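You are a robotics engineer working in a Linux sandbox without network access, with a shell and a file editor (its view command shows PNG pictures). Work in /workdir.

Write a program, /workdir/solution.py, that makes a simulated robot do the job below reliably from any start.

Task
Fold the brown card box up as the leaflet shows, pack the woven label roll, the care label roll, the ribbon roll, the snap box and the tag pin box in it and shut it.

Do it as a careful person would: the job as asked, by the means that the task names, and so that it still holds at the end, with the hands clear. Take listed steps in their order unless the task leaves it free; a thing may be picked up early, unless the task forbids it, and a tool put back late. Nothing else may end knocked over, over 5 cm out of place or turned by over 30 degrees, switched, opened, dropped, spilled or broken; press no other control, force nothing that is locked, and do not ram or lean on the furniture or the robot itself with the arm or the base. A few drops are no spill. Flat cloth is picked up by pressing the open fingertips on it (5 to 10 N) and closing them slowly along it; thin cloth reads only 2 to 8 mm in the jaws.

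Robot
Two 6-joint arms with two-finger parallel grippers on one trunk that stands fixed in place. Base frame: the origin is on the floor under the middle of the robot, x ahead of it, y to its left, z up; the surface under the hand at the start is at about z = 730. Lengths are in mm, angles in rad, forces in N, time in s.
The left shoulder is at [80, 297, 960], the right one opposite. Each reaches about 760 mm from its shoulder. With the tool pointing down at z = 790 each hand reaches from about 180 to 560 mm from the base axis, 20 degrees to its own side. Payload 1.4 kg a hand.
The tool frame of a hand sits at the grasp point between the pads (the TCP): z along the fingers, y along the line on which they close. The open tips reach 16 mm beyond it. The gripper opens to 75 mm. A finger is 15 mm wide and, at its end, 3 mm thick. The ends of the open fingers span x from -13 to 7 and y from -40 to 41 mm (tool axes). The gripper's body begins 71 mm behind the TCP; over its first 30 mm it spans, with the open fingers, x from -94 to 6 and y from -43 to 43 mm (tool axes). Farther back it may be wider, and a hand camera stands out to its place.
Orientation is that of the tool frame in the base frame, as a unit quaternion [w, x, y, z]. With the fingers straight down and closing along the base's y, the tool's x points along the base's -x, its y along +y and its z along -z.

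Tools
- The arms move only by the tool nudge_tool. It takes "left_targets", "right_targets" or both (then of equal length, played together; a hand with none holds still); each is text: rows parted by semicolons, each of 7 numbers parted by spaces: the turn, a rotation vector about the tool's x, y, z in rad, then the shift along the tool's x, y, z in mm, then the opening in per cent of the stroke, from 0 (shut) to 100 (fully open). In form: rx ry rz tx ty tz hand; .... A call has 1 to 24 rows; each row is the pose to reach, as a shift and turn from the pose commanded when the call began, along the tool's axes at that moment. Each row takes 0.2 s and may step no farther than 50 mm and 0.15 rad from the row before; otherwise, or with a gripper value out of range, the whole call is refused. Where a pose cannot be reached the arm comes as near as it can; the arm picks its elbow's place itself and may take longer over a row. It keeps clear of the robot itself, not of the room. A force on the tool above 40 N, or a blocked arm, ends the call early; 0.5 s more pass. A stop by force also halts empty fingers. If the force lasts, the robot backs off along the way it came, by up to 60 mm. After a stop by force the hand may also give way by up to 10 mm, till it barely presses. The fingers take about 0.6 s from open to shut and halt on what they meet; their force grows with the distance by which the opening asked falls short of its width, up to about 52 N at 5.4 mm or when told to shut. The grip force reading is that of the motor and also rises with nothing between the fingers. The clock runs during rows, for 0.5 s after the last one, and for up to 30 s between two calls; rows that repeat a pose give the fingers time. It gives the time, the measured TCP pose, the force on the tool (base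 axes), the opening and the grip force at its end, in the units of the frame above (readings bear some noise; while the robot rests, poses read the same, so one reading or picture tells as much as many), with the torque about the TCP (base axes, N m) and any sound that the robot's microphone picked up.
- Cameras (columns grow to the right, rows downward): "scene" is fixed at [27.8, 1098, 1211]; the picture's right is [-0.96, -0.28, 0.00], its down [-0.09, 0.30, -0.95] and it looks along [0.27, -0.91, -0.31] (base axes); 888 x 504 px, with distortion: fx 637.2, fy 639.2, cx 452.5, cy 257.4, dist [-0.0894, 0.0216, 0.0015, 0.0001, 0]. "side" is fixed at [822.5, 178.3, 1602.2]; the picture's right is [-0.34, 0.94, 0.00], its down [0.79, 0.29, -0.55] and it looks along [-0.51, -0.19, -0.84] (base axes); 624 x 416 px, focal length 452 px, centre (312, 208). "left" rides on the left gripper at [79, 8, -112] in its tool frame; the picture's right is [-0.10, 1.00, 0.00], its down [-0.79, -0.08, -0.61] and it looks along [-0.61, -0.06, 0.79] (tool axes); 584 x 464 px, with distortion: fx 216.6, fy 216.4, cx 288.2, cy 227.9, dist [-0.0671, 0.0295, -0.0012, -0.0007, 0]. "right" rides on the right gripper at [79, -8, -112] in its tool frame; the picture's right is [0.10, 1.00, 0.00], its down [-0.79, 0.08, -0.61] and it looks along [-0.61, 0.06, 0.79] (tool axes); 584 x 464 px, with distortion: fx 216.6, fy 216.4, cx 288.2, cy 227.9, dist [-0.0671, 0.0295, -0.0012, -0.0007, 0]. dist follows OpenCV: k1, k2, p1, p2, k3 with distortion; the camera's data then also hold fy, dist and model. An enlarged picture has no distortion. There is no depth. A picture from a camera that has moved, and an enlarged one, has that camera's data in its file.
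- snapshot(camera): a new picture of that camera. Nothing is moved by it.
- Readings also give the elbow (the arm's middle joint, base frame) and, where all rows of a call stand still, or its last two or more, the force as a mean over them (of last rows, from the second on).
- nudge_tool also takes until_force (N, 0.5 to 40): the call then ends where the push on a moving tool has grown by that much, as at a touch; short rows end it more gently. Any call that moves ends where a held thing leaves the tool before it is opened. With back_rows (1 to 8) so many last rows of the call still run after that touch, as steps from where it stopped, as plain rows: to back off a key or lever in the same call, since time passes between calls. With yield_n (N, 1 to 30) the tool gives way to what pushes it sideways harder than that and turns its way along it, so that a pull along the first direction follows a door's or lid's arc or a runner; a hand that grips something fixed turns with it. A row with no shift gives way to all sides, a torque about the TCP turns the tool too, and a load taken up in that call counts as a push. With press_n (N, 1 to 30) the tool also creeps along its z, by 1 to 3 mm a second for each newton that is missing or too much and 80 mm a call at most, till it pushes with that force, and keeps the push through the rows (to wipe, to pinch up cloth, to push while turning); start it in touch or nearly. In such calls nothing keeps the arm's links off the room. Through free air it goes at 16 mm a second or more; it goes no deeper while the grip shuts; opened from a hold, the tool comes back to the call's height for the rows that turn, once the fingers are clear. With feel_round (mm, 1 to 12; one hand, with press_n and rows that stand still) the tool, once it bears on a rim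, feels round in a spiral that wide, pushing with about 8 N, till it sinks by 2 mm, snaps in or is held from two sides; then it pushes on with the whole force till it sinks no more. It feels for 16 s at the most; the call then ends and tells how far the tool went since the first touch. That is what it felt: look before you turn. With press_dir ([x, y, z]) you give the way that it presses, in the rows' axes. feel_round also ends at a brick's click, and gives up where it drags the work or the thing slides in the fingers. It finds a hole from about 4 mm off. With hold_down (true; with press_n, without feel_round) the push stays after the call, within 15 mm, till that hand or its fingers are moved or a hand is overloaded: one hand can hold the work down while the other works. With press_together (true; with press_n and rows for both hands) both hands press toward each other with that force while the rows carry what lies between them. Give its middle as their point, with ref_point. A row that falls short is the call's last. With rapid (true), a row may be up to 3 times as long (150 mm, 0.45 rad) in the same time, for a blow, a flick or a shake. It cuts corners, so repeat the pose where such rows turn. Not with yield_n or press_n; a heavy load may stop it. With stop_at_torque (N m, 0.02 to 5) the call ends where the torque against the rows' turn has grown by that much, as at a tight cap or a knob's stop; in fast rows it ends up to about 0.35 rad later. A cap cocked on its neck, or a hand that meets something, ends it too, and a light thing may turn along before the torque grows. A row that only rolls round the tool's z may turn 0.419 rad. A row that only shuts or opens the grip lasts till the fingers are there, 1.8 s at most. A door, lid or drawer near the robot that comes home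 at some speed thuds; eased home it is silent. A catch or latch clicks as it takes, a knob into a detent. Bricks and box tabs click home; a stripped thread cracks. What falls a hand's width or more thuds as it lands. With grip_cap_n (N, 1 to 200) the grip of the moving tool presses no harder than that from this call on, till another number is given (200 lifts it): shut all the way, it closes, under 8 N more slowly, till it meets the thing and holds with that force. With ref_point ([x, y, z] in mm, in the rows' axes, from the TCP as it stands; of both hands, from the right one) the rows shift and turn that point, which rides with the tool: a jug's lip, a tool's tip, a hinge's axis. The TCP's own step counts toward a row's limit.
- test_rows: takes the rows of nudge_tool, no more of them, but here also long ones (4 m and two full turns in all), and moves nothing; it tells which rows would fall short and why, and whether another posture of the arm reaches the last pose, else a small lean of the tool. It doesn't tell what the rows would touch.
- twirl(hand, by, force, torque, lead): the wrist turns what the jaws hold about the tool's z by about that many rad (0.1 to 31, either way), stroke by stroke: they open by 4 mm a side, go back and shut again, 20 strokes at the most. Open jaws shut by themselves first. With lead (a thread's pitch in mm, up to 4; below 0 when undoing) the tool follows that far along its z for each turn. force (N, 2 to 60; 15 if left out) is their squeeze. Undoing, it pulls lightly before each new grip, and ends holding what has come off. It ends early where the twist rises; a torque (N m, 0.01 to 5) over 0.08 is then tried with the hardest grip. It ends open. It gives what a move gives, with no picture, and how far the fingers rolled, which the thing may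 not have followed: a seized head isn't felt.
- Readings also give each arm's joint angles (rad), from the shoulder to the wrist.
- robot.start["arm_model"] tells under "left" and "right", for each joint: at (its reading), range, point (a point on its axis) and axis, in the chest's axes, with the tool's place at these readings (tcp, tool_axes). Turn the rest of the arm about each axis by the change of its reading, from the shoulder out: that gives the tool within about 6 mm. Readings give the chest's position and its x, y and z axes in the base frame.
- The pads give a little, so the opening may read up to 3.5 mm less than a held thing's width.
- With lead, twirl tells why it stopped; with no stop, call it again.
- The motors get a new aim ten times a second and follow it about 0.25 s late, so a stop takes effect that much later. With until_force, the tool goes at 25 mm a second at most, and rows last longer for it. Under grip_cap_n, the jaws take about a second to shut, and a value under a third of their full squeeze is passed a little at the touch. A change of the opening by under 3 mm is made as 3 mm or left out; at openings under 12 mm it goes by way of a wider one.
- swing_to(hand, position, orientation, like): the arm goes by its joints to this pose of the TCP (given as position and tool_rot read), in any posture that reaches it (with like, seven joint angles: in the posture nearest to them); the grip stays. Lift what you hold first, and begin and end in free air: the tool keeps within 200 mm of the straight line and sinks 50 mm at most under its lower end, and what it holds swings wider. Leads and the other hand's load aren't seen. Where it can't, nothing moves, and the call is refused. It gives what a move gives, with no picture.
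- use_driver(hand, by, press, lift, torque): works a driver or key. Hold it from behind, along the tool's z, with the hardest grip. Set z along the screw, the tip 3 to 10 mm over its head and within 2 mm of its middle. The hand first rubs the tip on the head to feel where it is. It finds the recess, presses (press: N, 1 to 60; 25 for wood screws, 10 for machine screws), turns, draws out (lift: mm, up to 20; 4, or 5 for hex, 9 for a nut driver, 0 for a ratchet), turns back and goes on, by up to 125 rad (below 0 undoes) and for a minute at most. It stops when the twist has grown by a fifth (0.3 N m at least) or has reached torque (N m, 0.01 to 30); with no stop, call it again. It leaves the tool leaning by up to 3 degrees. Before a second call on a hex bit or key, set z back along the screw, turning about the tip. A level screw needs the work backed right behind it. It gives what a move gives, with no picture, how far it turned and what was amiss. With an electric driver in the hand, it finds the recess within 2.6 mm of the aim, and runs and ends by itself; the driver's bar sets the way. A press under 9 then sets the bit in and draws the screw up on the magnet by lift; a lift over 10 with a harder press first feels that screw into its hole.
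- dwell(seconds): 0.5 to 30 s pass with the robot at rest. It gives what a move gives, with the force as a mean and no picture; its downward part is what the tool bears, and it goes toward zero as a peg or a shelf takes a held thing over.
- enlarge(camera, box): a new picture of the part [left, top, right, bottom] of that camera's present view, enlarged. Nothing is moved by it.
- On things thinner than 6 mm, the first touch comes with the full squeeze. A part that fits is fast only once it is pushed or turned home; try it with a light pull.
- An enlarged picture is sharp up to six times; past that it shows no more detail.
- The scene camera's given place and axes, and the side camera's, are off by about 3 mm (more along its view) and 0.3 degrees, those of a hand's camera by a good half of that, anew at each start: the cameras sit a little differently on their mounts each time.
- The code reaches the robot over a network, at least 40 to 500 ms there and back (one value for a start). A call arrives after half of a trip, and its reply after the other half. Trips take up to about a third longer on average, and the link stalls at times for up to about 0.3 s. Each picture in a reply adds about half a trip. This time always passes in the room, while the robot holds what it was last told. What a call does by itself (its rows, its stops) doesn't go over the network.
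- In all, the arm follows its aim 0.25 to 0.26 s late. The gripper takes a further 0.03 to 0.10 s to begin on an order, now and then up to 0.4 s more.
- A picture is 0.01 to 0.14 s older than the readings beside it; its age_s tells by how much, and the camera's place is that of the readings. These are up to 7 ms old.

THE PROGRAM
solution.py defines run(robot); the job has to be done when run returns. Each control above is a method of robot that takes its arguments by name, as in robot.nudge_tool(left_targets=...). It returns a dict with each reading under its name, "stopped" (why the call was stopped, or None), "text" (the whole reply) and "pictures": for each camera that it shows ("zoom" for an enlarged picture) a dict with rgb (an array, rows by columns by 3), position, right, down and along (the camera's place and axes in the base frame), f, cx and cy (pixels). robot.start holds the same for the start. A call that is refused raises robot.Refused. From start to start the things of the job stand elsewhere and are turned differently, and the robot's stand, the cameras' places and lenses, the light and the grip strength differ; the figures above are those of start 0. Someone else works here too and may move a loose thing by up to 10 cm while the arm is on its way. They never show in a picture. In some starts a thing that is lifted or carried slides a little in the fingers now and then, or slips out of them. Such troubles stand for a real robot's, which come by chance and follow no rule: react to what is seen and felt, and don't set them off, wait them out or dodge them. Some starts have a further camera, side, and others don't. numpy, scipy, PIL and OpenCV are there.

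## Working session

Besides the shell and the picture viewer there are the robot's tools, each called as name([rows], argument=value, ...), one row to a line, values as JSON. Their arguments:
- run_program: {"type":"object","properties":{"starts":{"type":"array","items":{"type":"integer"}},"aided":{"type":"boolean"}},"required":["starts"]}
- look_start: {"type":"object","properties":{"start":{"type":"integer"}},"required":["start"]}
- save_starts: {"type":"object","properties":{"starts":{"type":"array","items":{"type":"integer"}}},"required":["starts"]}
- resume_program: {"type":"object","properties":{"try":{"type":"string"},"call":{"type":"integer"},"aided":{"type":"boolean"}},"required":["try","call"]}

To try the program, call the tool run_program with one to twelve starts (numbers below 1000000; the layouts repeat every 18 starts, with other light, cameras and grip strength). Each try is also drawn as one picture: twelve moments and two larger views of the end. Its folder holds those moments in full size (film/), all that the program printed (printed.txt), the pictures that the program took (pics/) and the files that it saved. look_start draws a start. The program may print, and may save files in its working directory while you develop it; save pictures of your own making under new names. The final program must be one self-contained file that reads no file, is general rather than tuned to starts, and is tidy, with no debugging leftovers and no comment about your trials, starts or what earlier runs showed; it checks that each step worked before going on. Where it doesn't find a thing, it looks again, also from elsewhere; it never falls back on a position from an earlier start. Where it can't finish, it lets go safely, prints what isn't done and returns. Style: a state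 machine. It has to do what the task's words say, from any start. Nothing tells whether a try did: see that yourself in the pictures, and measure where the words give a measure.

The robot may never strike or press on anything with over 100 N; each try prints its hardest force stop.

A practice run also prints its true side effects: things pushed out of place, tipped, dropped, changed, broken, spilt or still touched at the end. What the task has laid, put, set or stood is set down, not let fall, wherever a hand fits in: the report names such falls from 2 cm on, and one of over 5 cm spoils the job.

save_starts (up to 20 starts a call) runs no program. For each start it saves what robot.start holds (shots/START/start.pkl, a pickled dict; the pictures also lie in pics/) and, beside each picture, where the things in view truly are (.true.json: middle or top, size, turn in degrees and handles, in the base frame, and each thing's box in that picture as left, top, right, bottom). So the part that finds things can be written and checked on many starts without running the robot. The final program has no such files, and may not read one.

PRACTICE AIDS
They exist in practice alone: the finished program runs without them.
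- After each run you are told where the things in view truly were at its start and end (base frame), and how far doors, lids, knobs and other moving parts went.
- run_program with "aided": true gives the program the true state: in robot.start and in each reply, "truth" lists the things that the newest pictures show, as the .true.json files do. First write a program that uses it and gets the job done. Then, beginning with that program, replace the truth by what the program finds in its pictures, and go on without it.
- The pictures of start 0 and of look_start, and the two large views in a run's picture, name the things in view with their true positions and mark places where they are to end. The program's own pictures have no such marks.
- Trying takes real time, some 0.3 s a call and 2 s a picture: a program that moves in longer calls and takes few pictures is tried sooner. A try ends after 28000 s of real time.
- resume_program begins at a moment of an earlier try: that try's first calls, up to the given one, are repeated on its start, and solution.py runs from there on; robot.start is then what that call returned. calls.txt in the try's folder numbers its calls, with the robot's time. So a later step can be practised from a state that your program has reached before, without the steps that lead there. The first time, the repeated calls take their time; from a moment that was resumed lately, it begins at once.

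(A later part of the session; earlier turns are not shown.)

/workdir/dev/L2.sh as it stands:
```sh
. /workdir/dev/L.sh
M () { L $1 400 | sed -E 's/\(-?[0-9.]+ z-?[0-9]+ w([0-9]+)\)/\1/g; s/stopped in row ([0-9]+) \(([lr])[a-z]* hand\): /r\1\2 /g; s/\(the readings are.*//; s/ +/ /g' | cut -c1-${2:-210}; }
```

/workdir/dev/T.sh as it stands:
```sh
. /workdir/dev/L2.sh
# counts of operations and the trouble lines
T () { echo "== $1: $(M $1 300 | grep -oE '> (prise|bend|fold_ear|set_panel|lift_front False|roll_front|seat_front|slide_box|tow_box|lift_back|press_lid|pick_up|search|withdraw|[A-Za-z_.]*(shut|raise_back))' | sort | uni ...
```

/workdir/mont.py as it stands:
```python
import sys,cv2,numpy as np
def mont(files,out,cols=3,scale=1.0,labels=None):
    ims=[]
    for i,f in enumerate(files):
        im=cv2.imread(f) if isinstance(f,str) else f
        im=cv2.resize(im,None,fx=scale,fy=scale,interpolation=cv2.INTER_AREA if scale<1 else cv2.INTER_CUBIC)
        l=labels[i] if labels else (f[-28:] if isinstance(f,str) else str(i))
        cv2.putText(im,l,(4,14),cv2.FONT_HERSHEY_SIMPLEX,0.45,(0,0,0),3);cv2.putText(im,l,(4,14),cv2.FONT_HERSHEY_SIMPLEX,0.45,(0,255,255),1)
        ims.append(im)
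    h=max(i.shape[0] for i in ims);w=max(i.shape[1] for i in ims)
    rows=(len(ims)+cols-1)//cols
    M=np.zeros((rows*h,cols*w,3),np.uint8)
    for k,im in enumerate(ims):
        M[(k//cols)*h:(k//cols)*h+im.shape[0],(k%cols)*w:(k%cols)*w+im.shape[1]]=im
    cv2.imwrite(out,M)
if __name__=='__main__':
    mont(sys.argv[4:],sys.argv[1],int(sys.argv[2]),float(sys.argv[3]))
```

View /workdir/runs/128_start66/film.png

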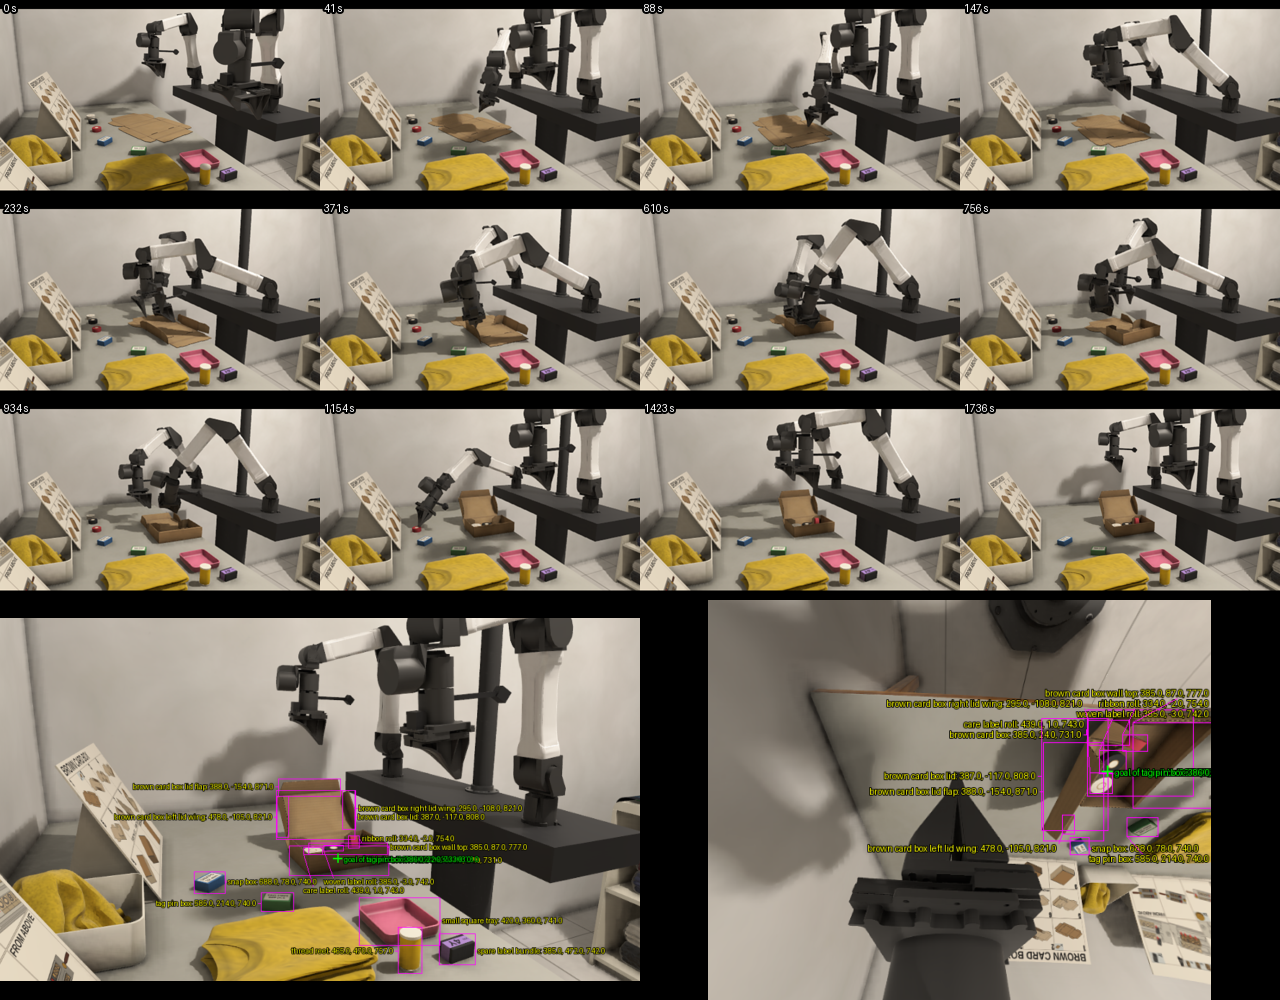

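```bash
cd /workdir; . dev/T.sh; M runs/128_start66 500 | sed -n '31,52p'; echo; M runs/128_start48 500 | grep -n -A22 "lift_back" | head -50
```

```text
[405]> prise flap R s25 (-25,0,-1,0) LOOK@408 0.938 (0.938) 75 75 62 60 58 75 59 59 57 SHORT@420 0 = True
[420]> bend flap 125 R s24 (55,-0.15,-1,0.2) L s20 gap33 LOOK@424 1 (1) 378,101,-179 [-9.9 5.9 2 ] flap=37/41
[436]> bend flap 125 R s25 (55,0,-1,0.12) L s19 gap22 LOOK@439 0.967 (0.967) [-8 5.2 2 ] 372,105,-176 [-9.4 5.5 2 ] flap=52/55
[449]> tow_box L s25 (0,0,-1,0) LOOK@452 0.933 (0.933) [-8.5 5.8 2.1] 381,26,-176 
> lift_back R s25 (right wing,-15,-1) L s25 gap28 LOOK@465 0.977 (0.977) 378,28,-178 back=15 lid=4/-0 rw=91/90
[474]> lid False R s25 (-30,0,-1,0) L s25 (0,0,-1,0) gap106 LOOK@478 0.973 (0.973) 376,28,-178 back=42 lid=8/6
[487]hold woven label roll slot (right,47,0.262) s14
> pick_up (woven label roll,right,47,0.262) ITEM@490 wlr 2.2 [1 12] 0 ITEM@492 wlr 1.39 [-3 15] 0
> set_down None way n24 zmax130 s16 to [378 2 733] wlr [0 26] 381,29,-178 [-6.4 4.1 2 ]
[510]hold care label roll slot (right,42,0) s3
> pick_up (care label roll,right,42,0) ITEM@513 clr 2.66 [4 16] 0 ITEM@515 clr 1.54 [6 16] 0
> set_down None way n22 zmax178 s0 to [437 7 733] clr [-56 24] 381,29,-178 
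[533]hold ribbon roll slot (right,47,0.262) s-12
hold ribbon roll spot (right,47,0.262) s-4
> draw_nearer ribbon roll R s22 (right,0.9,-1.6,[-0.9 -0.3 0 ]) ITEM@536 rr 2.14 [-3 14] 0 ITEM@538 rr 2.13 [-4 18] 0 STOP@542 r8r the force
pack: stopped: r8r the force on the tool passed its limit at 40 N 
> withdraw 381,29,-178 
[550]hold ribbon roll slot None s-99
hold ribbon roll spot None s-99
> draw_nearer ribbon roll R s25 (right,1.2,-1.6,[-0.7 -0.7 0 ]) MISS@553 rr MISS@553 rr
pack: the ribbon roll is not where it was
> withdraw 381,29,-178 

38:> lift_back R s25 (right wing,-15,-1) L s25 gap29 378,30,-178 back=18 lid=0/-0 rw=92/90
39-[563]> lid False R s25 (30,0,-1,0) L s25 (20,0,-1,0) gap111 377,31,-178 back=42 lid=2/1
40-[576]hold woven label roll slot (right,47,0.262) s14
41-> pick_up (woven label roll,right,47,0.262) ITEM@579 wlr 2.14 [0 12] 0 ITEM@581 wlr 1.71 [-1 14] 0
42-> set_down None way n25 zmax130 s20 to [378 5 733] wlr [0 26] 381,32,-178 wlr [3 27]
43-[599]hold care label roll slot (right,47,0) s0
44-hold care label roll spot (right,47,0) s14
45-> pick_up (care label roll,right,47,0) ITEM@602 clr 2.47 [1 14] 0 MISS@604 clr MISS@604 clr
46-> set_down way n7 zmax32 s24 to [598 -281 730]
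47-[615]hold care label roll slot (right,31,6.02) s13
48-> pick_up (care label roll,right,31,6.02) ITEM@618 clr 2.48 [1 12] 0 ITEM@620 clr 2.28 [1 12] 0
49-> set_down None way n19 zmax130 s25 to [438 10 733] clr [-56 24] 381,32,-178 clr [-52 27]
50-[638]hold ribbon roll slot (right,47,0.262) s-12
51-hold ribbon roll spot (right,47,0.262) s-5
52-> draw_nearer ribbon roll R s25 (right,1.2,-1.6,[-0.7 -0.7 0 ]) ITEM@641 rr 2.03 [-5 13] 0 ITEM@643 rr 2.03 [-5 17] 0
53-[648]hold ribbon roll slot (right,31,0.262) s-2
54-> pick_up (ribbon roll,right,31,0.262) MISS@652 rr ITEM@652 rr 2.11 [-5 12] 0
55-pack: the ribbon roll has moved
56-> withdraw 381,32,-178 
57-[658]hold ribbon roll slot (right,47,0.262) s-12
58-> pick_up (ribbon roll,right,47,0.262) MISS@663 rr MISS@663 rr
59-> set_down None way n18 zmax177 s24 to [325 7 733] rr [56 24] @682 FAIL 0.71 382,32,-178 [-0 7.6 1 ] @686 0.68 378,28,-177 back=40/26 MISS@686 rr MISS@686 rr
60-[686]> search = (ribbon roll)
```

```bash
cd /workdir; . dev/T.sh; M runs/128_start66 500 | sed -n '52,62p'; echo; sed -n '535,590p' runs/128_start66/calls.txt | cut -c1-230; ls runs/128_start66/pics | sed -n '1,400p' | tr '\n' ' ' | cut -c1-100; ls runs/128_start66/pics | grep -E '^(5[3-9])' | grep png | tr '\n' ' '
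```

```text
> withdraw 381,29,-178 
[559]> search = ()
hold ribbon roll slot (right,37,0.262) s-8
> pick_up (ribbon roll,right,37,0.262) ITEM@570 rr 2.24 [-3 9] 0 ITEM@572 rr 1.43 [-2 9] 0
> set_down None way n17 zmax130 s-2 to [326 3 733] rr [56 24] 380,29,-177 MISS@590 rr MISS@590 rr
[590]> search = (ribbon roll)
pack: the ribbon roll was not found
> withdraw 378,28,-178 
[615]> search = (ribbon roll)
pack: the ribbon roll was not found
> withdraw 378,28,-178 

535 1145.0 s nudge_tool
536 1145.4 s snapshot
537 1147.4 s nudge_tool
538 1147.9 s snapshot
539 1149.9 s nudge_tool
540 1151.4 s nudge_tool
541 1154.0 s nudge_tool
542 1156.5 s nudge_tool
543 1157.9 s nudge_tool
544 1161.1 s nudge_tool
545 1162.2 s swing_to
546 1163.4 s swing_to
547 1166.7 s nudge_tool
548 1167.8 s nudge_tool
549 1168.3 s snapshot
550 1169.0 s snapshot
551 1174.1 s nudge_tool
552 1175.5 s nudge_tool
553 1176.0 s snapshot
554 1177.7 s nudge_tool
555 1181.0 s nudge_tool
556 1184.5 s nudge_tool
557 1185.7 s nudge_tool
558 1186.2 s snapshot
559 1187.0 s snapshot
560 1189.7 s nudge_tool
561 1190.9 s nudge_tool
562 1191.4 s snapshot
563 1192.0 s snapshot
564 1194.8 s nudge_tool
565 1196.0 s nudge_tool
566 1196.5 s snapshot
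567 1197.2 s snapshot
568 1202.8 s nudge_tool
569 1204.2 s nudge_tool
570 1204.6 s snapshot
571 1206.7 s nudge_tool
572 1207.1 s snapshot
573 1208.9 s nudge_tool
574 1210.3 s nudge_tool
575 1212.1 s nudge_tool
576 1216.9 s nudge_tool
577 1219.6 s nudge_tool
578 1223.7 s nudge_tool
579 1227.6 s nudge_tool
580 1228.8 s nudge_tool
581 1229.3 s snapshot
582 1231.9 s nudge_tool
583 1233.2 s nudge_tool
584 1235.2 s nudge_tool
585 1236.7 s nudge_tool
586 1240.8 s nudge_tool
587 1243.6 s nudge_tool
588 1244.9 s nudge_tool
589 1245.3 s snapshot
590 1246.1 s snapshot
000_left.json 000_left.png 000_right.json 000_right.png 000_scene.json 000_scene.png 000_side.json 0
530_left.png 531_right.png 534_left.png 535_right.png 544_left.png 545_right.png 548_right.png 550_right.png 559_right.png 567_left.png 568_right.png 572_right.png 574_right.png 583_right.png 591_left.png 592_right.png 595_right.png 597_right.png 
```

```bash
cd /workdir; cat src/5_cell.py | sed -n '1,200p'
```

```text
"§ Placing the arms"
"# An arm is a set of balls (x, y, z, radius in the tool's frame): two fingers, the gripper with its camera, the wrist and the forearm. GUARDS are the radii that keep one arm's command clear of the other's."
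FINGER_BALLS=np.array([(0,0,11,5),(-3,1,0,9),(-8,2,-14,12),(-8,4,-32,14),(-30,4,-28,13),(-8,8,-48,17),(-40,8,-48,18),(-72,8,-52,17)],float)
PALM_BALLS=np.array([*((x,y,-70,20) for x in(-78,-55,-32,-8) for y in(-24,0,24)),*((-44,0,z,30) for z in(-100,-120,-140,-166,-185)),(88,0,-122,18),*((x,0,-122,8) for x in(0,18,36,54,70))],float)
RADII=np.r_[FINGER_BALLS[:,3],FINGER_BALLS[:,3],PALM_BALLS[:,3],[30]*3,[32]*3,25,[32]*9]
GUARDS=RADII+np.r_[[-10]*16,[-5]*3,[-14]*10,-8,2,2,5,-8,[-3]*5,0,0,6,0,3,1,7,[0]*9]
BULK=~np.isin(np.arange(len(RADII)),np.r_[0:5,8:13])
PARKED={hand:solve_arm(hand,tool([290,-MIRROR[hand]*330,960],-UP,[-1,0,0])) for hand in HANDS}
PRESS=22
"# With its elbow straighter than this, an arm goes on flexing for two seconds after its motors have stopped."
STRETCHED=0.8
"# A route through free air gains nothing from more clearance than this."
AMPLE_GAP=12
Route=namedtuple('Route','path balls gap')
Option=namedtuple('Option','value slack hand choice balls commanded')
def arm_balls(hand,q,width):
    T,points,axes=arm_chain(hand,q);elbow,cuff,wrist=points[2:5];inward=MIRROR[hand]*axes[4]
    finger=FINGER_BALLS[:,:3]+[0,width/2,0]
    return np.vstack([apply(T,np.r_[finger,finger*[1,-1,1],PALM_BALLS[:,:3]]),wrist-np.outer([30,45,65],inward),cuff+np.outer([0,-20,20],axes[3]),(cuff+wrist)/2-40*inward,elbow+np.outer(np.linspace(0,0.9,9),cuff-elbow)])
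def trunk_gap(balls): return(np.maximum(balls[...,0]-170,balls[...,2]-875)-RADII).min()
def arm_gap(one,other,radii=RADII):
    n=len(radii);distances=cdist(np.reshape(one,(-1,3)),np.reshape(other,(-1,3)))
    return(distances.reshape(-1,n,len(other),n).min((0,2))-radii[:,None]-radii).min()
def finger_gap(step,points):
    """How far the two wedge-shaped fingers stay from some points."""
    x,y,z=apply(inverse(step.pose),points).T;depth=16-z;y=np.abs(y)-step.width/2
    faces=[-depth,depth-71,x-7,(-x-6-0.85*depth)/1.31,-y,y-np.interp(depth,[0,26,66],[3,6,22])]
    return np.max(faces,0).min(initial=99)
def joint_path(hand,stations,width):
    rows=[]
    for a,b in zip(stations,stations[1:]):
        distance,angle=apart(forward(hand,a),forward(hand,b))
        n=int(max(np.abs(b-a).max()/0.13,distance/42,angle/0.13))+1
        rows+=[Row(q,np.zeros(6),width) for q in np.linspace(a,b,n+1)[1:]]
    return rows
def pressing(pose,force=PRESS): return Step(pose,0,-force*UP)
class Cell(Rig):
    """The arms with what is known of the work place: the table's bounds, the box and the items."""
    def __init__(self,robot):
        super().__init__(robot)
        self.near_edge=250.0;self.far_bound=800.0;self.right_bound=-560.0;self.left_bound=450.0
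        self.items={};self.packed={};self.hold=None;self.variety=0;self.random=np.random.default_rng(0)
    def places(self):
        """Where the items on the table and those in the box are, in the base frame."""
        return{**self.items,**{name:self.belief.box()@local for name,local in self.packed.items()}}
    def is_over_floor(self,place):
        x,y,_=apply(inverse(self.belief.box()),place[:3,3]);return abs(x)<96 and abs(y)<66
    def forget(self,name): self.items.pop(name,None);self.packed.pop(name,None)
    def note(self,name,place):
        self.forget(name)
        if self.is_over_floor(place): self.packed[name]=inverse(self.belief.box())@place;return
        self.items[name]=place;x,y,_=place[:3,3]
        self.far_bound=max(self.far_bound,x+30);self.right_bound=min(self.right_bound,y-55);self.left_bound=max(self.left_bound,y+45)
    def obstacles(self,changes=(),skip=()):
        """Points on the standing card and on the items' tops."""
        points=[self.belief.standing(changes,[name for name in skip if name in PANELS])]
        for name,place in self.places().items():
            if name not in skip:
                rim=item_outline(name);n=1 if ITEMS[name].is_round else 6
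                rim=np.linspace(rim,np.roll(rim,-1,0),n,endpoint=False).reshape(-1,3)
                points.append(apply(raised(place,ITEMS[name].height),np.r_[rim,0.6*rim[::2]]))
        return np.vstack(points)
    def room_gap(self,balls):
        """Behind the items the leaflet leans back, and to their left lie other things, the low ones first."""
        x,y,z=np.moveaxis(balls,-1,0);height=z-TABLE
        behind=self.far_bound+0.3*np.clip(height-40,0,150)-x
        left=np.maximum(self.left_bound-y,height-np.interp(y-self.left_bound,[60,150],[36,66]))
        return min((np.min([behind,left,y-self.right_bound],0)-RADII).min(),trunk_gap(balls)-5)
    def rate(self,hand,steps,obstacles=()):
        """The least slack, in about mm, over some steps, and the arm's balls as they are and as commanded."""
        slack=25;balls=[];commanded=[]
        for step in steps:
            q=self.belief.motor_angles(hand,step.pose);margin=joint_margin(q)
            if margin<0.03: return -99,None,None
            arm=arm_balls(hand,q,step.width);balls.append(arm);commanded.append(arm)
            slack=min(slack,(margin-0.05)*100,(q[2]-0.56)*64,self.room_gap(arm),(arm[:,2]-RADII-TABLE)[BULK].min()-3)
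            if step.force is not None:
                give=load_torques(hand,q,step.wrench())/STIFFNESS;commanded[-1]=arm_balls(hand,q+give,step.width)
                lead=np.linalg.norm(commanded[-1][0]-arm[0])
                slack=min(slack,joint_margin(q+give)*100,trunk_gap(commanded[-1]),(MOST_LEAD+20-lead)/2)
            if len(obstacles): slack=min(slack,1.5*(cdist(arm[BULK],obstacles).min(1)-RADII[BULK]).min())
        return slack,np.array(balls),np.array(commanded)
    def options(self,choices,steps_of,cost_of,obstacles,hands=HANDS,alone=0):
        """Each hand's feasible choices, best first. The other hand is away during the first alone steps."""
        options=[]
        for choice in choices:
            steps=steps_of(choice)
            for hand in hands:
                slack,balls,commanded=self.rate(hand,steps,obstacles)
                if slack>-12:
                    value=slack+min(slack-4,0)-cost_of(choice)-self.variety*self.random.random()
                    options.append(Option(value,slack,hand,choice,balls[alone:],commanded[alone:]))
        return sorted(options,key=lambda option:-option.value)
    def holders(self,spots,obstacles,counter=np.zeros(3),z=HALF_CARD,sides=(-0.25,0,0.25,0.5),cost_of=lambda spot:0):
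        """Options for pressing the box down with shut fingers at one of some spots, as (pose, cost)."""
        def steps_of(choice):
            press=pressing(choice[0]);return[press,press.adding(counter),press.up(65)]
        tips=[(apply(self.belief.box(),[*spot,z]),cost_of(spot)) for spot in spots];options=[]
        for hand in HANDS:
            choices=[(leaning(hand,tip,out,MIRROR[hand]*side,roll),cost+8*out+8*abs(side)+abs(roll)) for(tip,cost),out,side,roll in product(tips,(0,0.25,0.5),sides,(-1.3,-0.65,0,0.65,1.3)) if tip[0]>self.near_edge+10]
            gaps=[finger_gap(pressing(pose),obstacles[obstacles[:,2]>TABLE+z+10]) for pose,_ in choices]
            choices=[(pose,cost+1.5*max(0,14-gap)) for(pose,cost),gap in zip(choices,gaps) if gap>4]
            options+=self.options(choices,steps_of,lambda choice:choice[1],obstacles,[hand])
        return sorted(options,key=lambda option:-option.value)
    @staticmethod
    def best(options):
        if not options: raise Trouble('no hand can get there')
        return options[0]
    @staticmethod
    def team(workers,helpers):
        """The best worker and helper that keep clear of each other."""
        best=(-np.inf,)
        for worker in workers[:24]:
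            for helper in helpers:
                value=worker.value+0.5*helper.value
                if value<=best[0]: break
                if helper.hand==worker.hand: continue
                gap=min(arm_gap(worker.balls,helper.balls)+4,arm_gap(worker.commanded,helper.commanded,GUARDS))
                value-=0.5*max(0,32-gap)+3*max(0,22-gap)
                if gap>10 and value>best[0]: best=(value,worker,helper,gap)
        if len(best)==1: raise Trouble('the hands cannot get there together')
        return best[1:]
    def route(self,hand,path,obstacles):
        """A path with the arm's balls at each row, and the least clearance that they keep on the way."""
        arm=np.array([arm_balls(hand,row.q,row.width) for row in[self.wanted[hand],*path]])
        way=np.linspace(arm[1:-1],arm[2:],3,endpoint=False).reshape(-1,*arm.shape[1:])
        if len(path)<3: return Route(path,arm,np.inf)
        gaps=self.room_gap(way)+7,(way[...,2]-RADII).min()-TABLE-15,(obstacles.query(way)[0]-RADII).min()-9
        return Route(path,arm,min(gaps))
    def routes(self,hand,goal,obstacles):
        start=self.wanted[hand].q;end=PARKED[hand] if goal is None else self.belief.motor_angles(hand,goal.pose)
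        if joint_margin(end)<0: raise Trouble(f'the {hand} hand cannot reach {goal.pose[:3,3].round()}')
        ways=[[]]
        for height in(840,900,970):
            lifted=[solve_arm(hand,raised(T,max(0,height-T[2,3]))) for T in(forward(hand,start),forward(hand,end))]
            ways.append([q for q in lifted if joint_margin(q)>0 and q[2]>0.65])
        ways+=[[PARKED[hand]],ways[-1][:1]+[PARKED[hand]]+ways[-1][1:]]
        for shoulder in np.outer((0.12,0.25,0.4),np.eye(6)[1]): ways+=[[end-shoulder],[start-shoulder,end-shoulder]]
        width=self.wanted[hand].width if goal is None else goal.width
        return[self.route(hand,joint_path(hand,[start,*way,end],width),obstacles) for way in ways]
    def travel(self,goals):
        """Take hands through free air to their goal steps; None stands for the parking place."""
        self.realign();obstacles=KDTree(self.obstacles());best=(-np.inf,None)
        routes=[self.routes(hand,goals[hand],obstacles) if hand in goals else[self.route(hand,[],obstacles)] for hand in HANDS]
        for pair in sorted(product(*routes),key=lambda pair:max(len(route.path) for route in pair)):
            if min(AMPLE_GAP,*(route.gap for route in pair))<=best[0]: continue
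            left,right=(len(route.path) for route in pair);rows=np.arange(1,left+right+1)
            for waits in((0,0),(right*2//3,0),(0,left*2//3)):
                arms=[route.balls[np.clip(rows-wait,0,len(route.path))] for route,wait in zip(pair,waits)]
                gap=min(AMPLE_GAP,*(route.gap for route in pair),*(arm_gap([a],[b])-15 for a,b in zip(*arms)))
                plan={hand:[self.wanted[hand]]*wait+route.path for hand,route,wait in zip(HANDS,pair,waits) if route.path}
                if gap>best[0]: best=(gap,plan)
        self.play(best[1],hold=10*any(row.q[2]<STRETCHED for path in best[1].values() for row in path))
    def creep(self,hand,step,**options):
        """Go to a step in free air and make up for the arm's lag. Returns the shift that this took."""
        self.move(hand,[step],hold=1,**options)
        shift=frame(p=np.clip(0.8*(step.pose[:3,3]-self.pose(hand)[:3,3]),-8,8))
        self.move(hand,[step._replace(pose=shift@step.pose)],hold=1,**options)
        return shift
    def touch_down(self,hand,step):
        """Set a fingertip gently on the table. Returns how much higher than expected it came to rest."""
        self.move(hand,[step,step.adding(-2.5*UP),step.adding(-5*UP)],20,hold=1)
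        return np.clip(self.reached(hand,step)[2]-step.point[2]+0.5,-6,6)
    def let_go(self,hand,height=65):
        """Take a pressing hand's load off, and lift it."""
        pose=self.aim(hand);self.move(hand,[Step(pose,None,-2*UP),Step(raised(pose,8)),Step(raised(pose,height))])
    def braced(self,hand,steps,hold_down,share=0.7,speed=80,hold=0,**options):
        """Move one hand while the other one holds the box down and meets a share of its level push."""
        path=self.line(hand,steps,speed);q=self.belief.motor_angles(OTHER[hand],hold_down.pose)
        brace=[Row(q,hold_down.adding(-share*row.wrench[:3]*[1,1,0]).wrench(),0) for row in path]
        self.play({hand:path,OTHER[hand]:brace},hold,**options)
    def follow(self,hand,stages,tolerance,most,tries=3,speed=40):
        """Go through stages of steps, correcting the push by the hand's lag. Returns the correction."""
        extra=np.zeros(3)
        def corrected(step):
            force=step.force+extra;level=force[:2]*min(1,most/max(np.hypot(*force[:2]),1e-6))
            return step._replace(force=np.r_[level,np.clip(force[2],-24,10)])
        for stage in stages:
            goal=stage[-1];is_last=stage is stages[-1]
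            for attempt in range(tries if is_last else 2):
                self.move(hand,[corrected(step) for step in(stage[-1:] if attempt else stage)],speed)
                lag=goal.point-self.reached(hand,goal);give=compliance(hand,self.joints(hand),goal.point)
                extra=corrected(goal).force-goal.force+0.8*np.linalg.solve(give,np.clip(lag,-18,18))
                if np.linalg.norm(lag)<(tolerance if is_last else 9): break
        return extra
    def withdraw(self):
        """Take all loads off, let go of any card, and draw both hands back and up from where they are."""
        for hand in HANDS:
            self.wanted[hand]=self.wanted[hand]._replace(q=np.clip(self.joints(hand),JOINT_LOW+0.01,JOINT_HIGH-0.01))
        with suppress(Trouble): self.move_both({hand:[Step(self.aim(hand))] for hand in HANDS},hold=1)
        for hand in sorted(HANDS,key=lambda hand:-self.pose(hand)[2,3]):
            here=Step(self.aim(hand));keeps=self.hold and self.hold.hand==hand
            if here.pose[2,3]>TABLE+(80 if keeps else 200): continue
            if not keeps and self.opening(hand)>self.wanted[hand].width+1.5: here=here._replace(width=min(OPEN,self.opening(hand)+16))
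            for way in([here.back(30),here.back(30).up(60)],[here.up(70)],[here.back(60)])[int(bool(keeps)):]:
                with suppress(Trouble): self.move(hand,[here]*3+way,60);break
        self.realign()
    def settle_on(self,pictures,turn=0.6,least=0.55,ignored=()):
        """Fit the box in fresh pictures, searching the table if it has moved. Returns the matching share."""
        belief=self.belief;belief.loosen('box',[3,3,0.02]);belief.expect('lift',0,belief.part('lift',belief.prior))
```

```bash
cd /workdir; P=runs/128_start66/pics; python3 mont.py /tmp/m1.png 3 0.8 $P/548_right.png $P/550_right.png $P/559_right.png $P/572_right.png $P/574_right.png $P/583_right.png $P/591_left.png $P/592_right.png $P/595_right.png; ls runs/128_start48/pics | grep -E '^(6[3-9])' | grep png | tr '\n' ' '
```

```text
633_left.png 634_right.png 637_right.png 639_right.png 648_right.png 657_left.png 658_right.png 661_right.png 663_right.png 677_right.png 679_right.png 689_right.png 697_left.png 698_right.png 
```

View /tmp/m1.png

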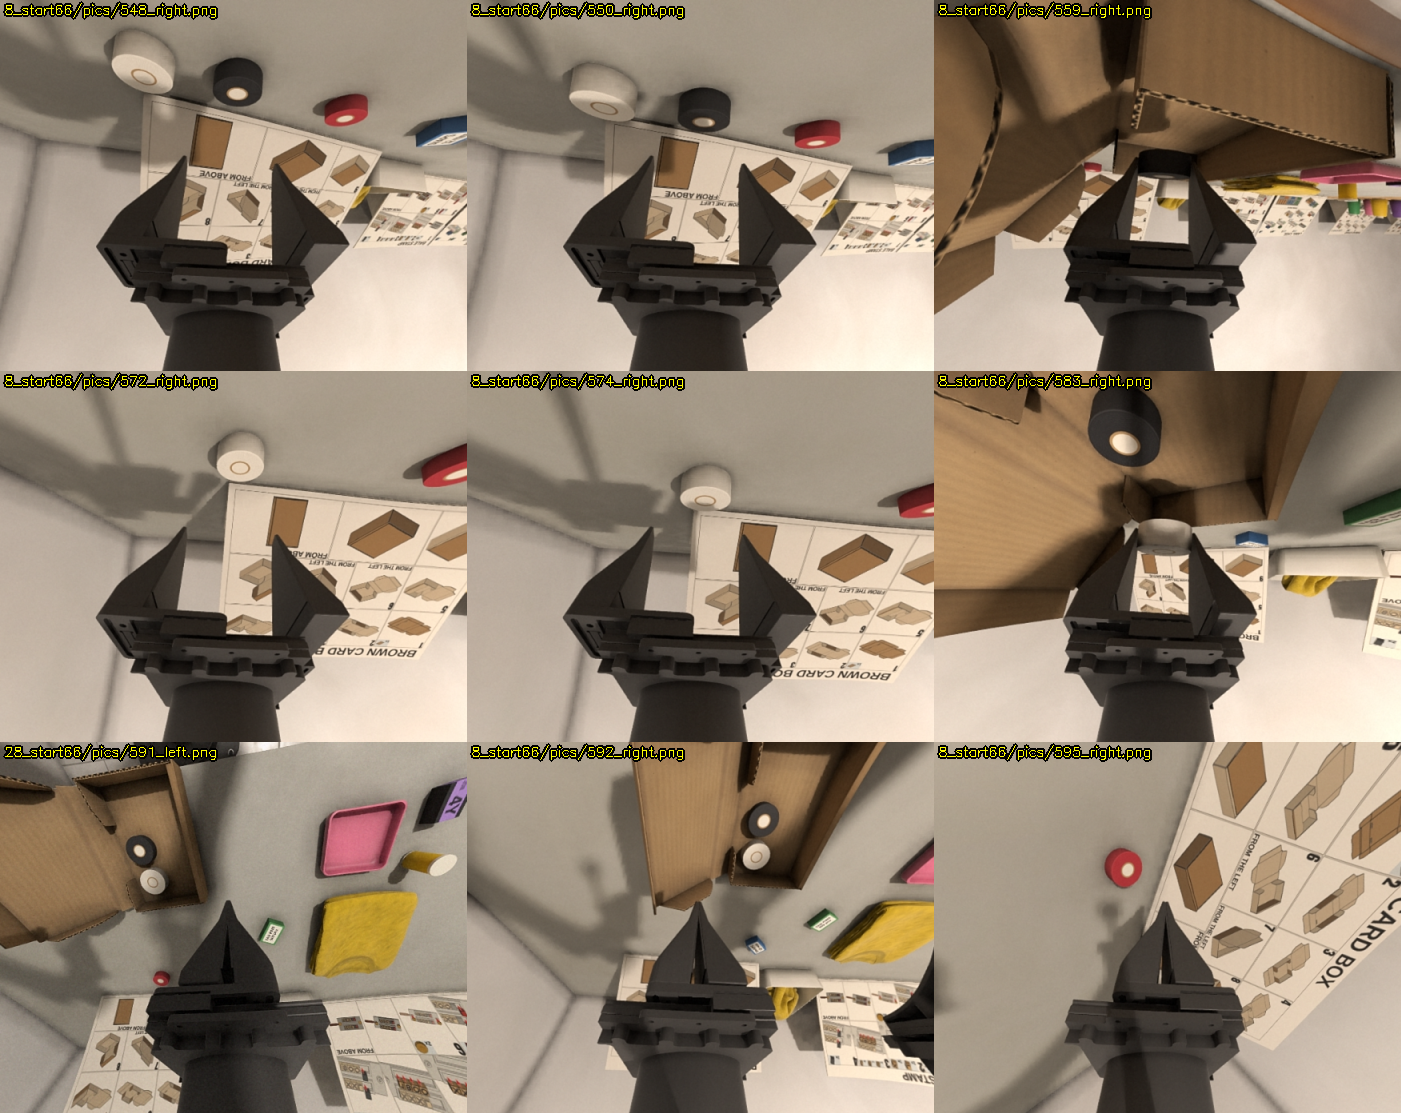

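```bash
cd /workdir; P=runs/128_start66/pics; L=$(ls $P | grep png | awk -F_ '$1>=597 && $1<=665' | sed "s#^#$P/#"); echo $L | wc -w; echo $L | tr ' ' '\n' | xargs -n1 basename | tr '\n' ' '; python3 mont.py /tmp/m1.png 4 0.62 $L
```

```text
21
597_right.png 609_left.png 610_right.png 613_right.png 618_left.png 619_right.png 622_left.png 623_right.png 626_left.png 627_right.png 630_right.png 632_right.png 642_right.png 650_left.png 651_right.png 654_left.png 655_right.png 658_left.png 659_right.png 662_left.png 663_right.png 
```

View /tmp/m1.png

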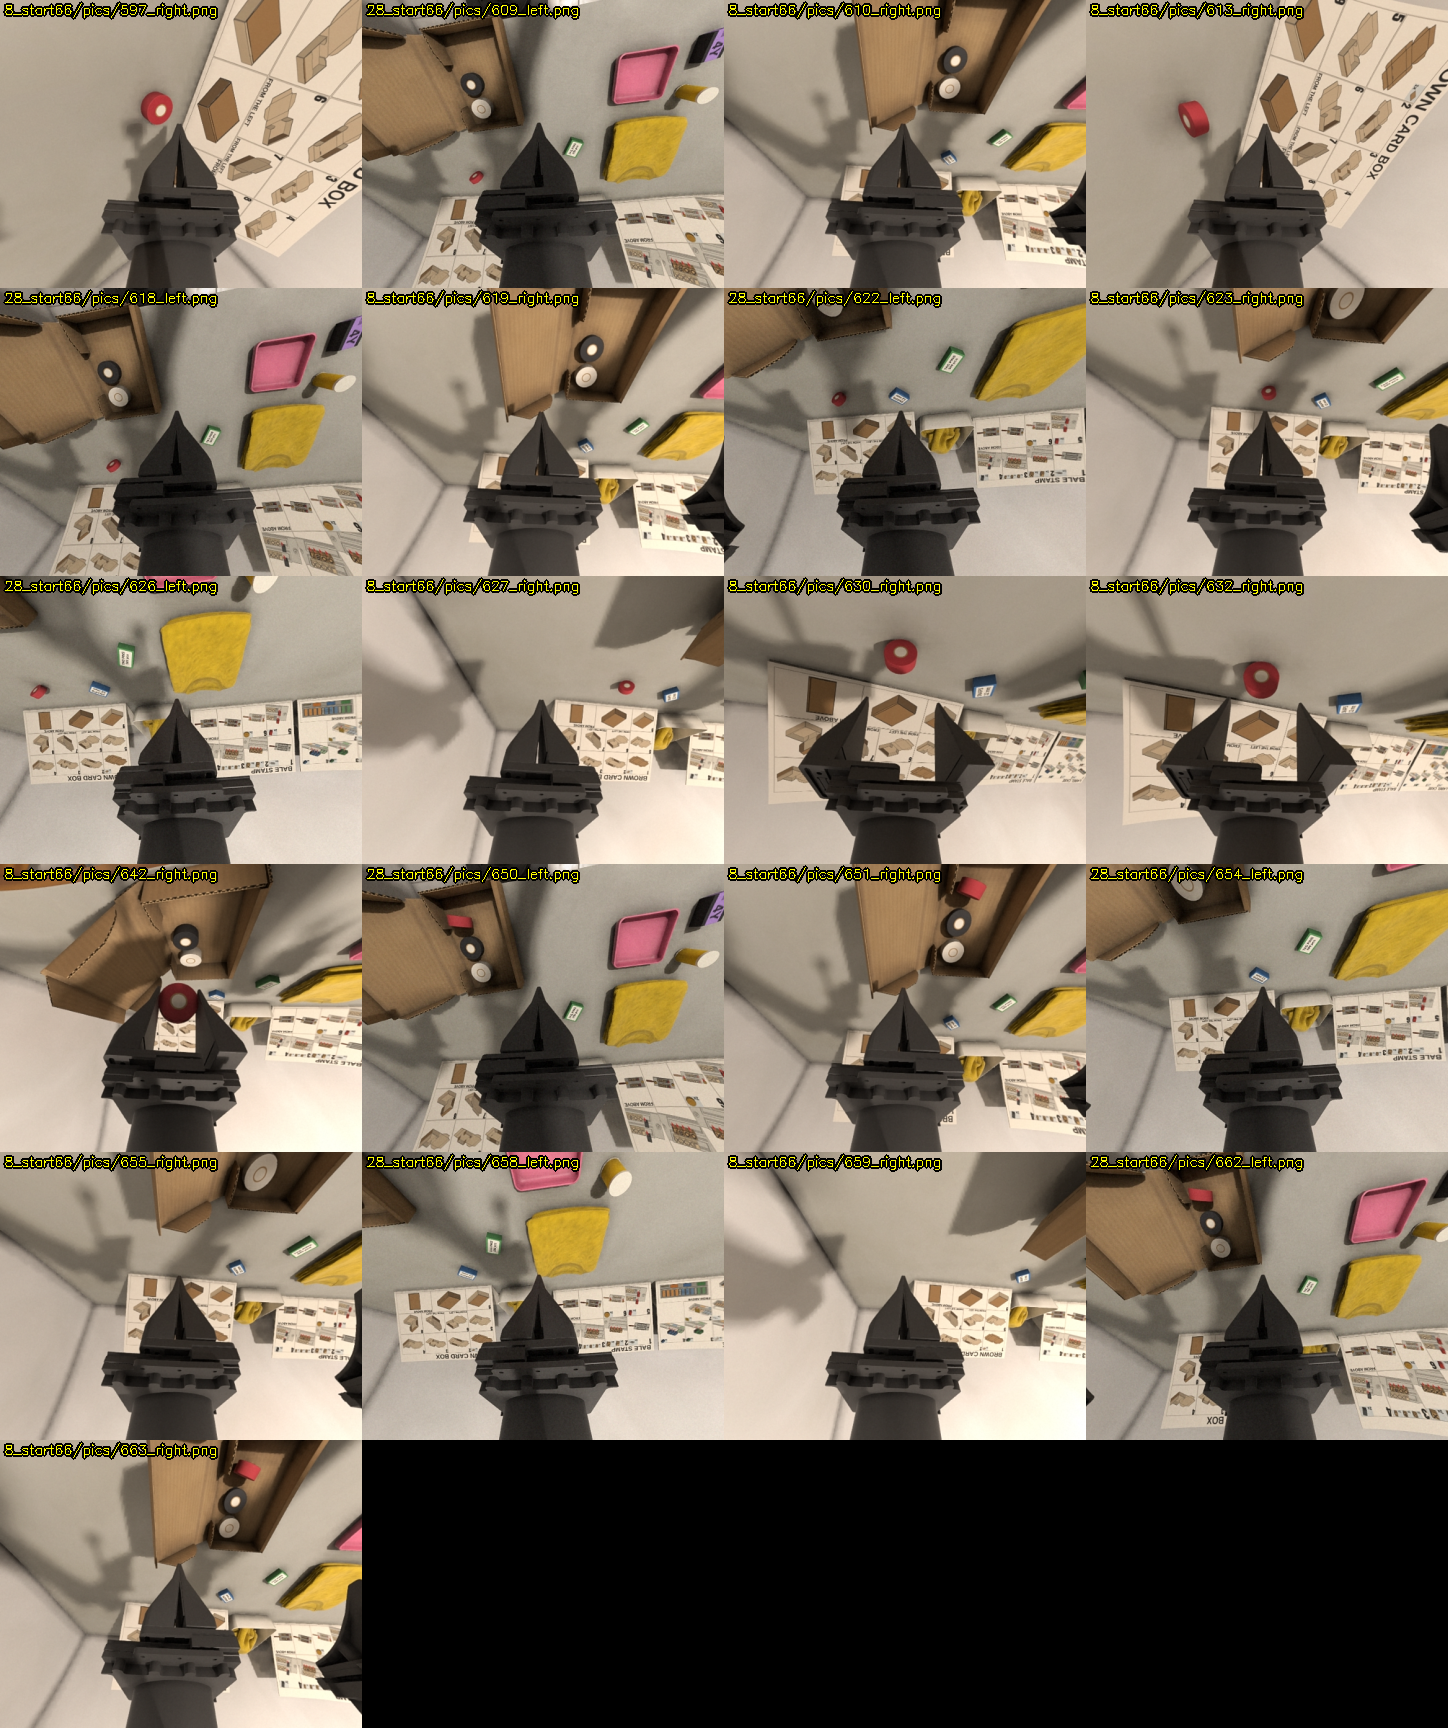

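```bash
cd /workdir; P=runs/128_start48/pics; L=$(ls $P | grep png | awk -F_ '$1>=699 && $1<=755' | sed "s#^#$P/#"); echo $L | tr ' ' '\n' | xargs -n1 basename | tr '\n' ' '; python3 mont.py /tmp/m1.png 4 0.62 $(echo $L | tr ' ' '\n' | grep right); sed -n '1,40p' src/3_finding.py | cut -c1-260; grep -n "ITEMS=" -A6 src/*.py | cut -c1-330
```

```text
701_right.png 703_right.png 712_right.png 717_left.png 718_right.png 721_right.png 724_right.png 733_right.png 742_left.png 743_right.png 746_left.png 747_right.png 750_left.png 751_right.png 754_left.png 755_right.png "§ Finding the items"
def find_table_edge(belief,picture,limit):
    """The x of the table's near edge: the farthest long line across the view up to a limit, or None."""
    corner,step=np.array([130,-540]),2;pixels,seen=picture.plan_view(belief.camera(picture),corner,(540,120),step,TABLE)
    card=picture.box_mask(belief.view(picture),panel_frames(belief.angles()))
    clear=cv2.erode(sample(picture.free*(1-card),pixels),np.ones((1,7),np.uint8))>0.9
    slope=cv2.blur(cv2.Sobel(sample(picture.light,pixels),-1,1,0,scale=1/8),(1,9))
    on_line=cv2.dilate(np.abs(slope),np.ones((1,5),np.uint8))>0.012
    share=(on_line&clear).sum(0)/np.maximum(clear.sum(0),150);lines=corner[0]+step*(np.flatnonzero(share>0.65)-2)
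    return max(lines[lines<=limit],default=None)
def colour_map(picture,colour):
    """How much each pixel looks like the body of an item of that colour."""
    red,yellow=picture.red,picture.yellow
    if colour=='red': return np.clip(red-np.abs(yellow),0,1.3)
    if colour=='blue': return ramp(-yellow,0.05,0.35)*ramp(-red,0.02,0.2)
    if colour=='green': return ramp(-red,0.05,0.35)*ramp(yellow,0.0,0.15)
    return picture.light if colour=='white' else -picture.light
def ring_mean(layer,inner,outer,sector=None):
    y,x=np.mgrid[-outer:outer+1,-outer:outer+1];ring=(np.hypot(x,y)>=inner)&(np.hypot(x,y)<=outer)
    if sector is not None: ring&=np.abs(wrap(np.arctan2(y,x)-sector*np.pi/3))<np.pi/6
    return cv2.filter2D(layer,-1,np.float32(ring/ring.sum()))
def ring_roughness(layer,inner,outer):
    """How much a ring varies, beyond the even slope that shading gives."""
    mean=ring_mean(layer,inner,outer);variance=ring_mean(layer**2,inner,outer)-mean**2
    for ticks in np.indices(layer.shape,np.float32):
        variance-=(ring_mean(layer*ticks,inner,outer)-mean*ticks)**2*4/(inner**2+outer**2)
    return np.sqrt(np.maximum(variance,0))
def roll_response(colour,layer,tint):
    """How well a roll is centred on each pixel of a plan view at 1 mm a pixel; 1 is a sure match."""
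    sectors=range(6)
    if colour=='white':
        steps=np.sort([ring_mean(layer,17,21,s)-ring_mean(layer,25,29,s) for s in sectors],0)
        core=ring_mean(layer,8,10);groove=np.minimum(ring_mean(layer,0,4),ring_mean(layer,13,16))-core
        plain=ramp(ring_roughness(layer,13,20),0.16,0.08)*ramp(ring_mean(tint,12,20),0.25,0.15)
        return np.sqrt(np.maximum(steps[1]+steps[2],0)*np.maximum(groove+0.005,0)/0.015)*plain
    body=np.min([ring_mean(layer,12,19,s) for s in sectors],0);response=body-ring_mean(layer,0,8)
    if colour=='red': return response/0.35*ramp(body,0.35,0.6)
    own=ring_mean(tint,12,19)
    contrasts=[np.maximum(body-ring_mean(layer,27,31,s),2*(ring_mean(tint,27,31,s)-own)) for s in sectors]
    return response/0.6*ramp(np.sort(contrasts,0)[2],0.1,0.35)*ramp(own,0.6,0.4)
src/1_base.py:151:ITEMS={'woven label roll':Item((46,46),18,True,'black',ROLL_SLOTS),'care label roll':Item((46,46),20,True,'white',ROLL_SLOTS),'ribbon roll':Item((42,42),17,True,'red',ROLL_SLOTS),
src/1_base.py-152- 'snap box':Item((52,36),20,False,'blue',CARTON_SLOTS),'tag pin box':Item((52,36),20,False,'green',CARTON_SLOTS)}
src/1_base.py-153-def carried_by(name):
src/1_base.py-154-    """Indices of a panel and of all panels that hang on it."""
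src/1_base.py-155-    children=[n for n in CREASES if PANELS[n].parent==name]
src/1_base.py-156-    return [NAMES.index(name)]+[i for child in children for i in carried_by(child)]
src/1_base.py-157-CARRIED={name:carried_by(name) for name in NAMES}
```

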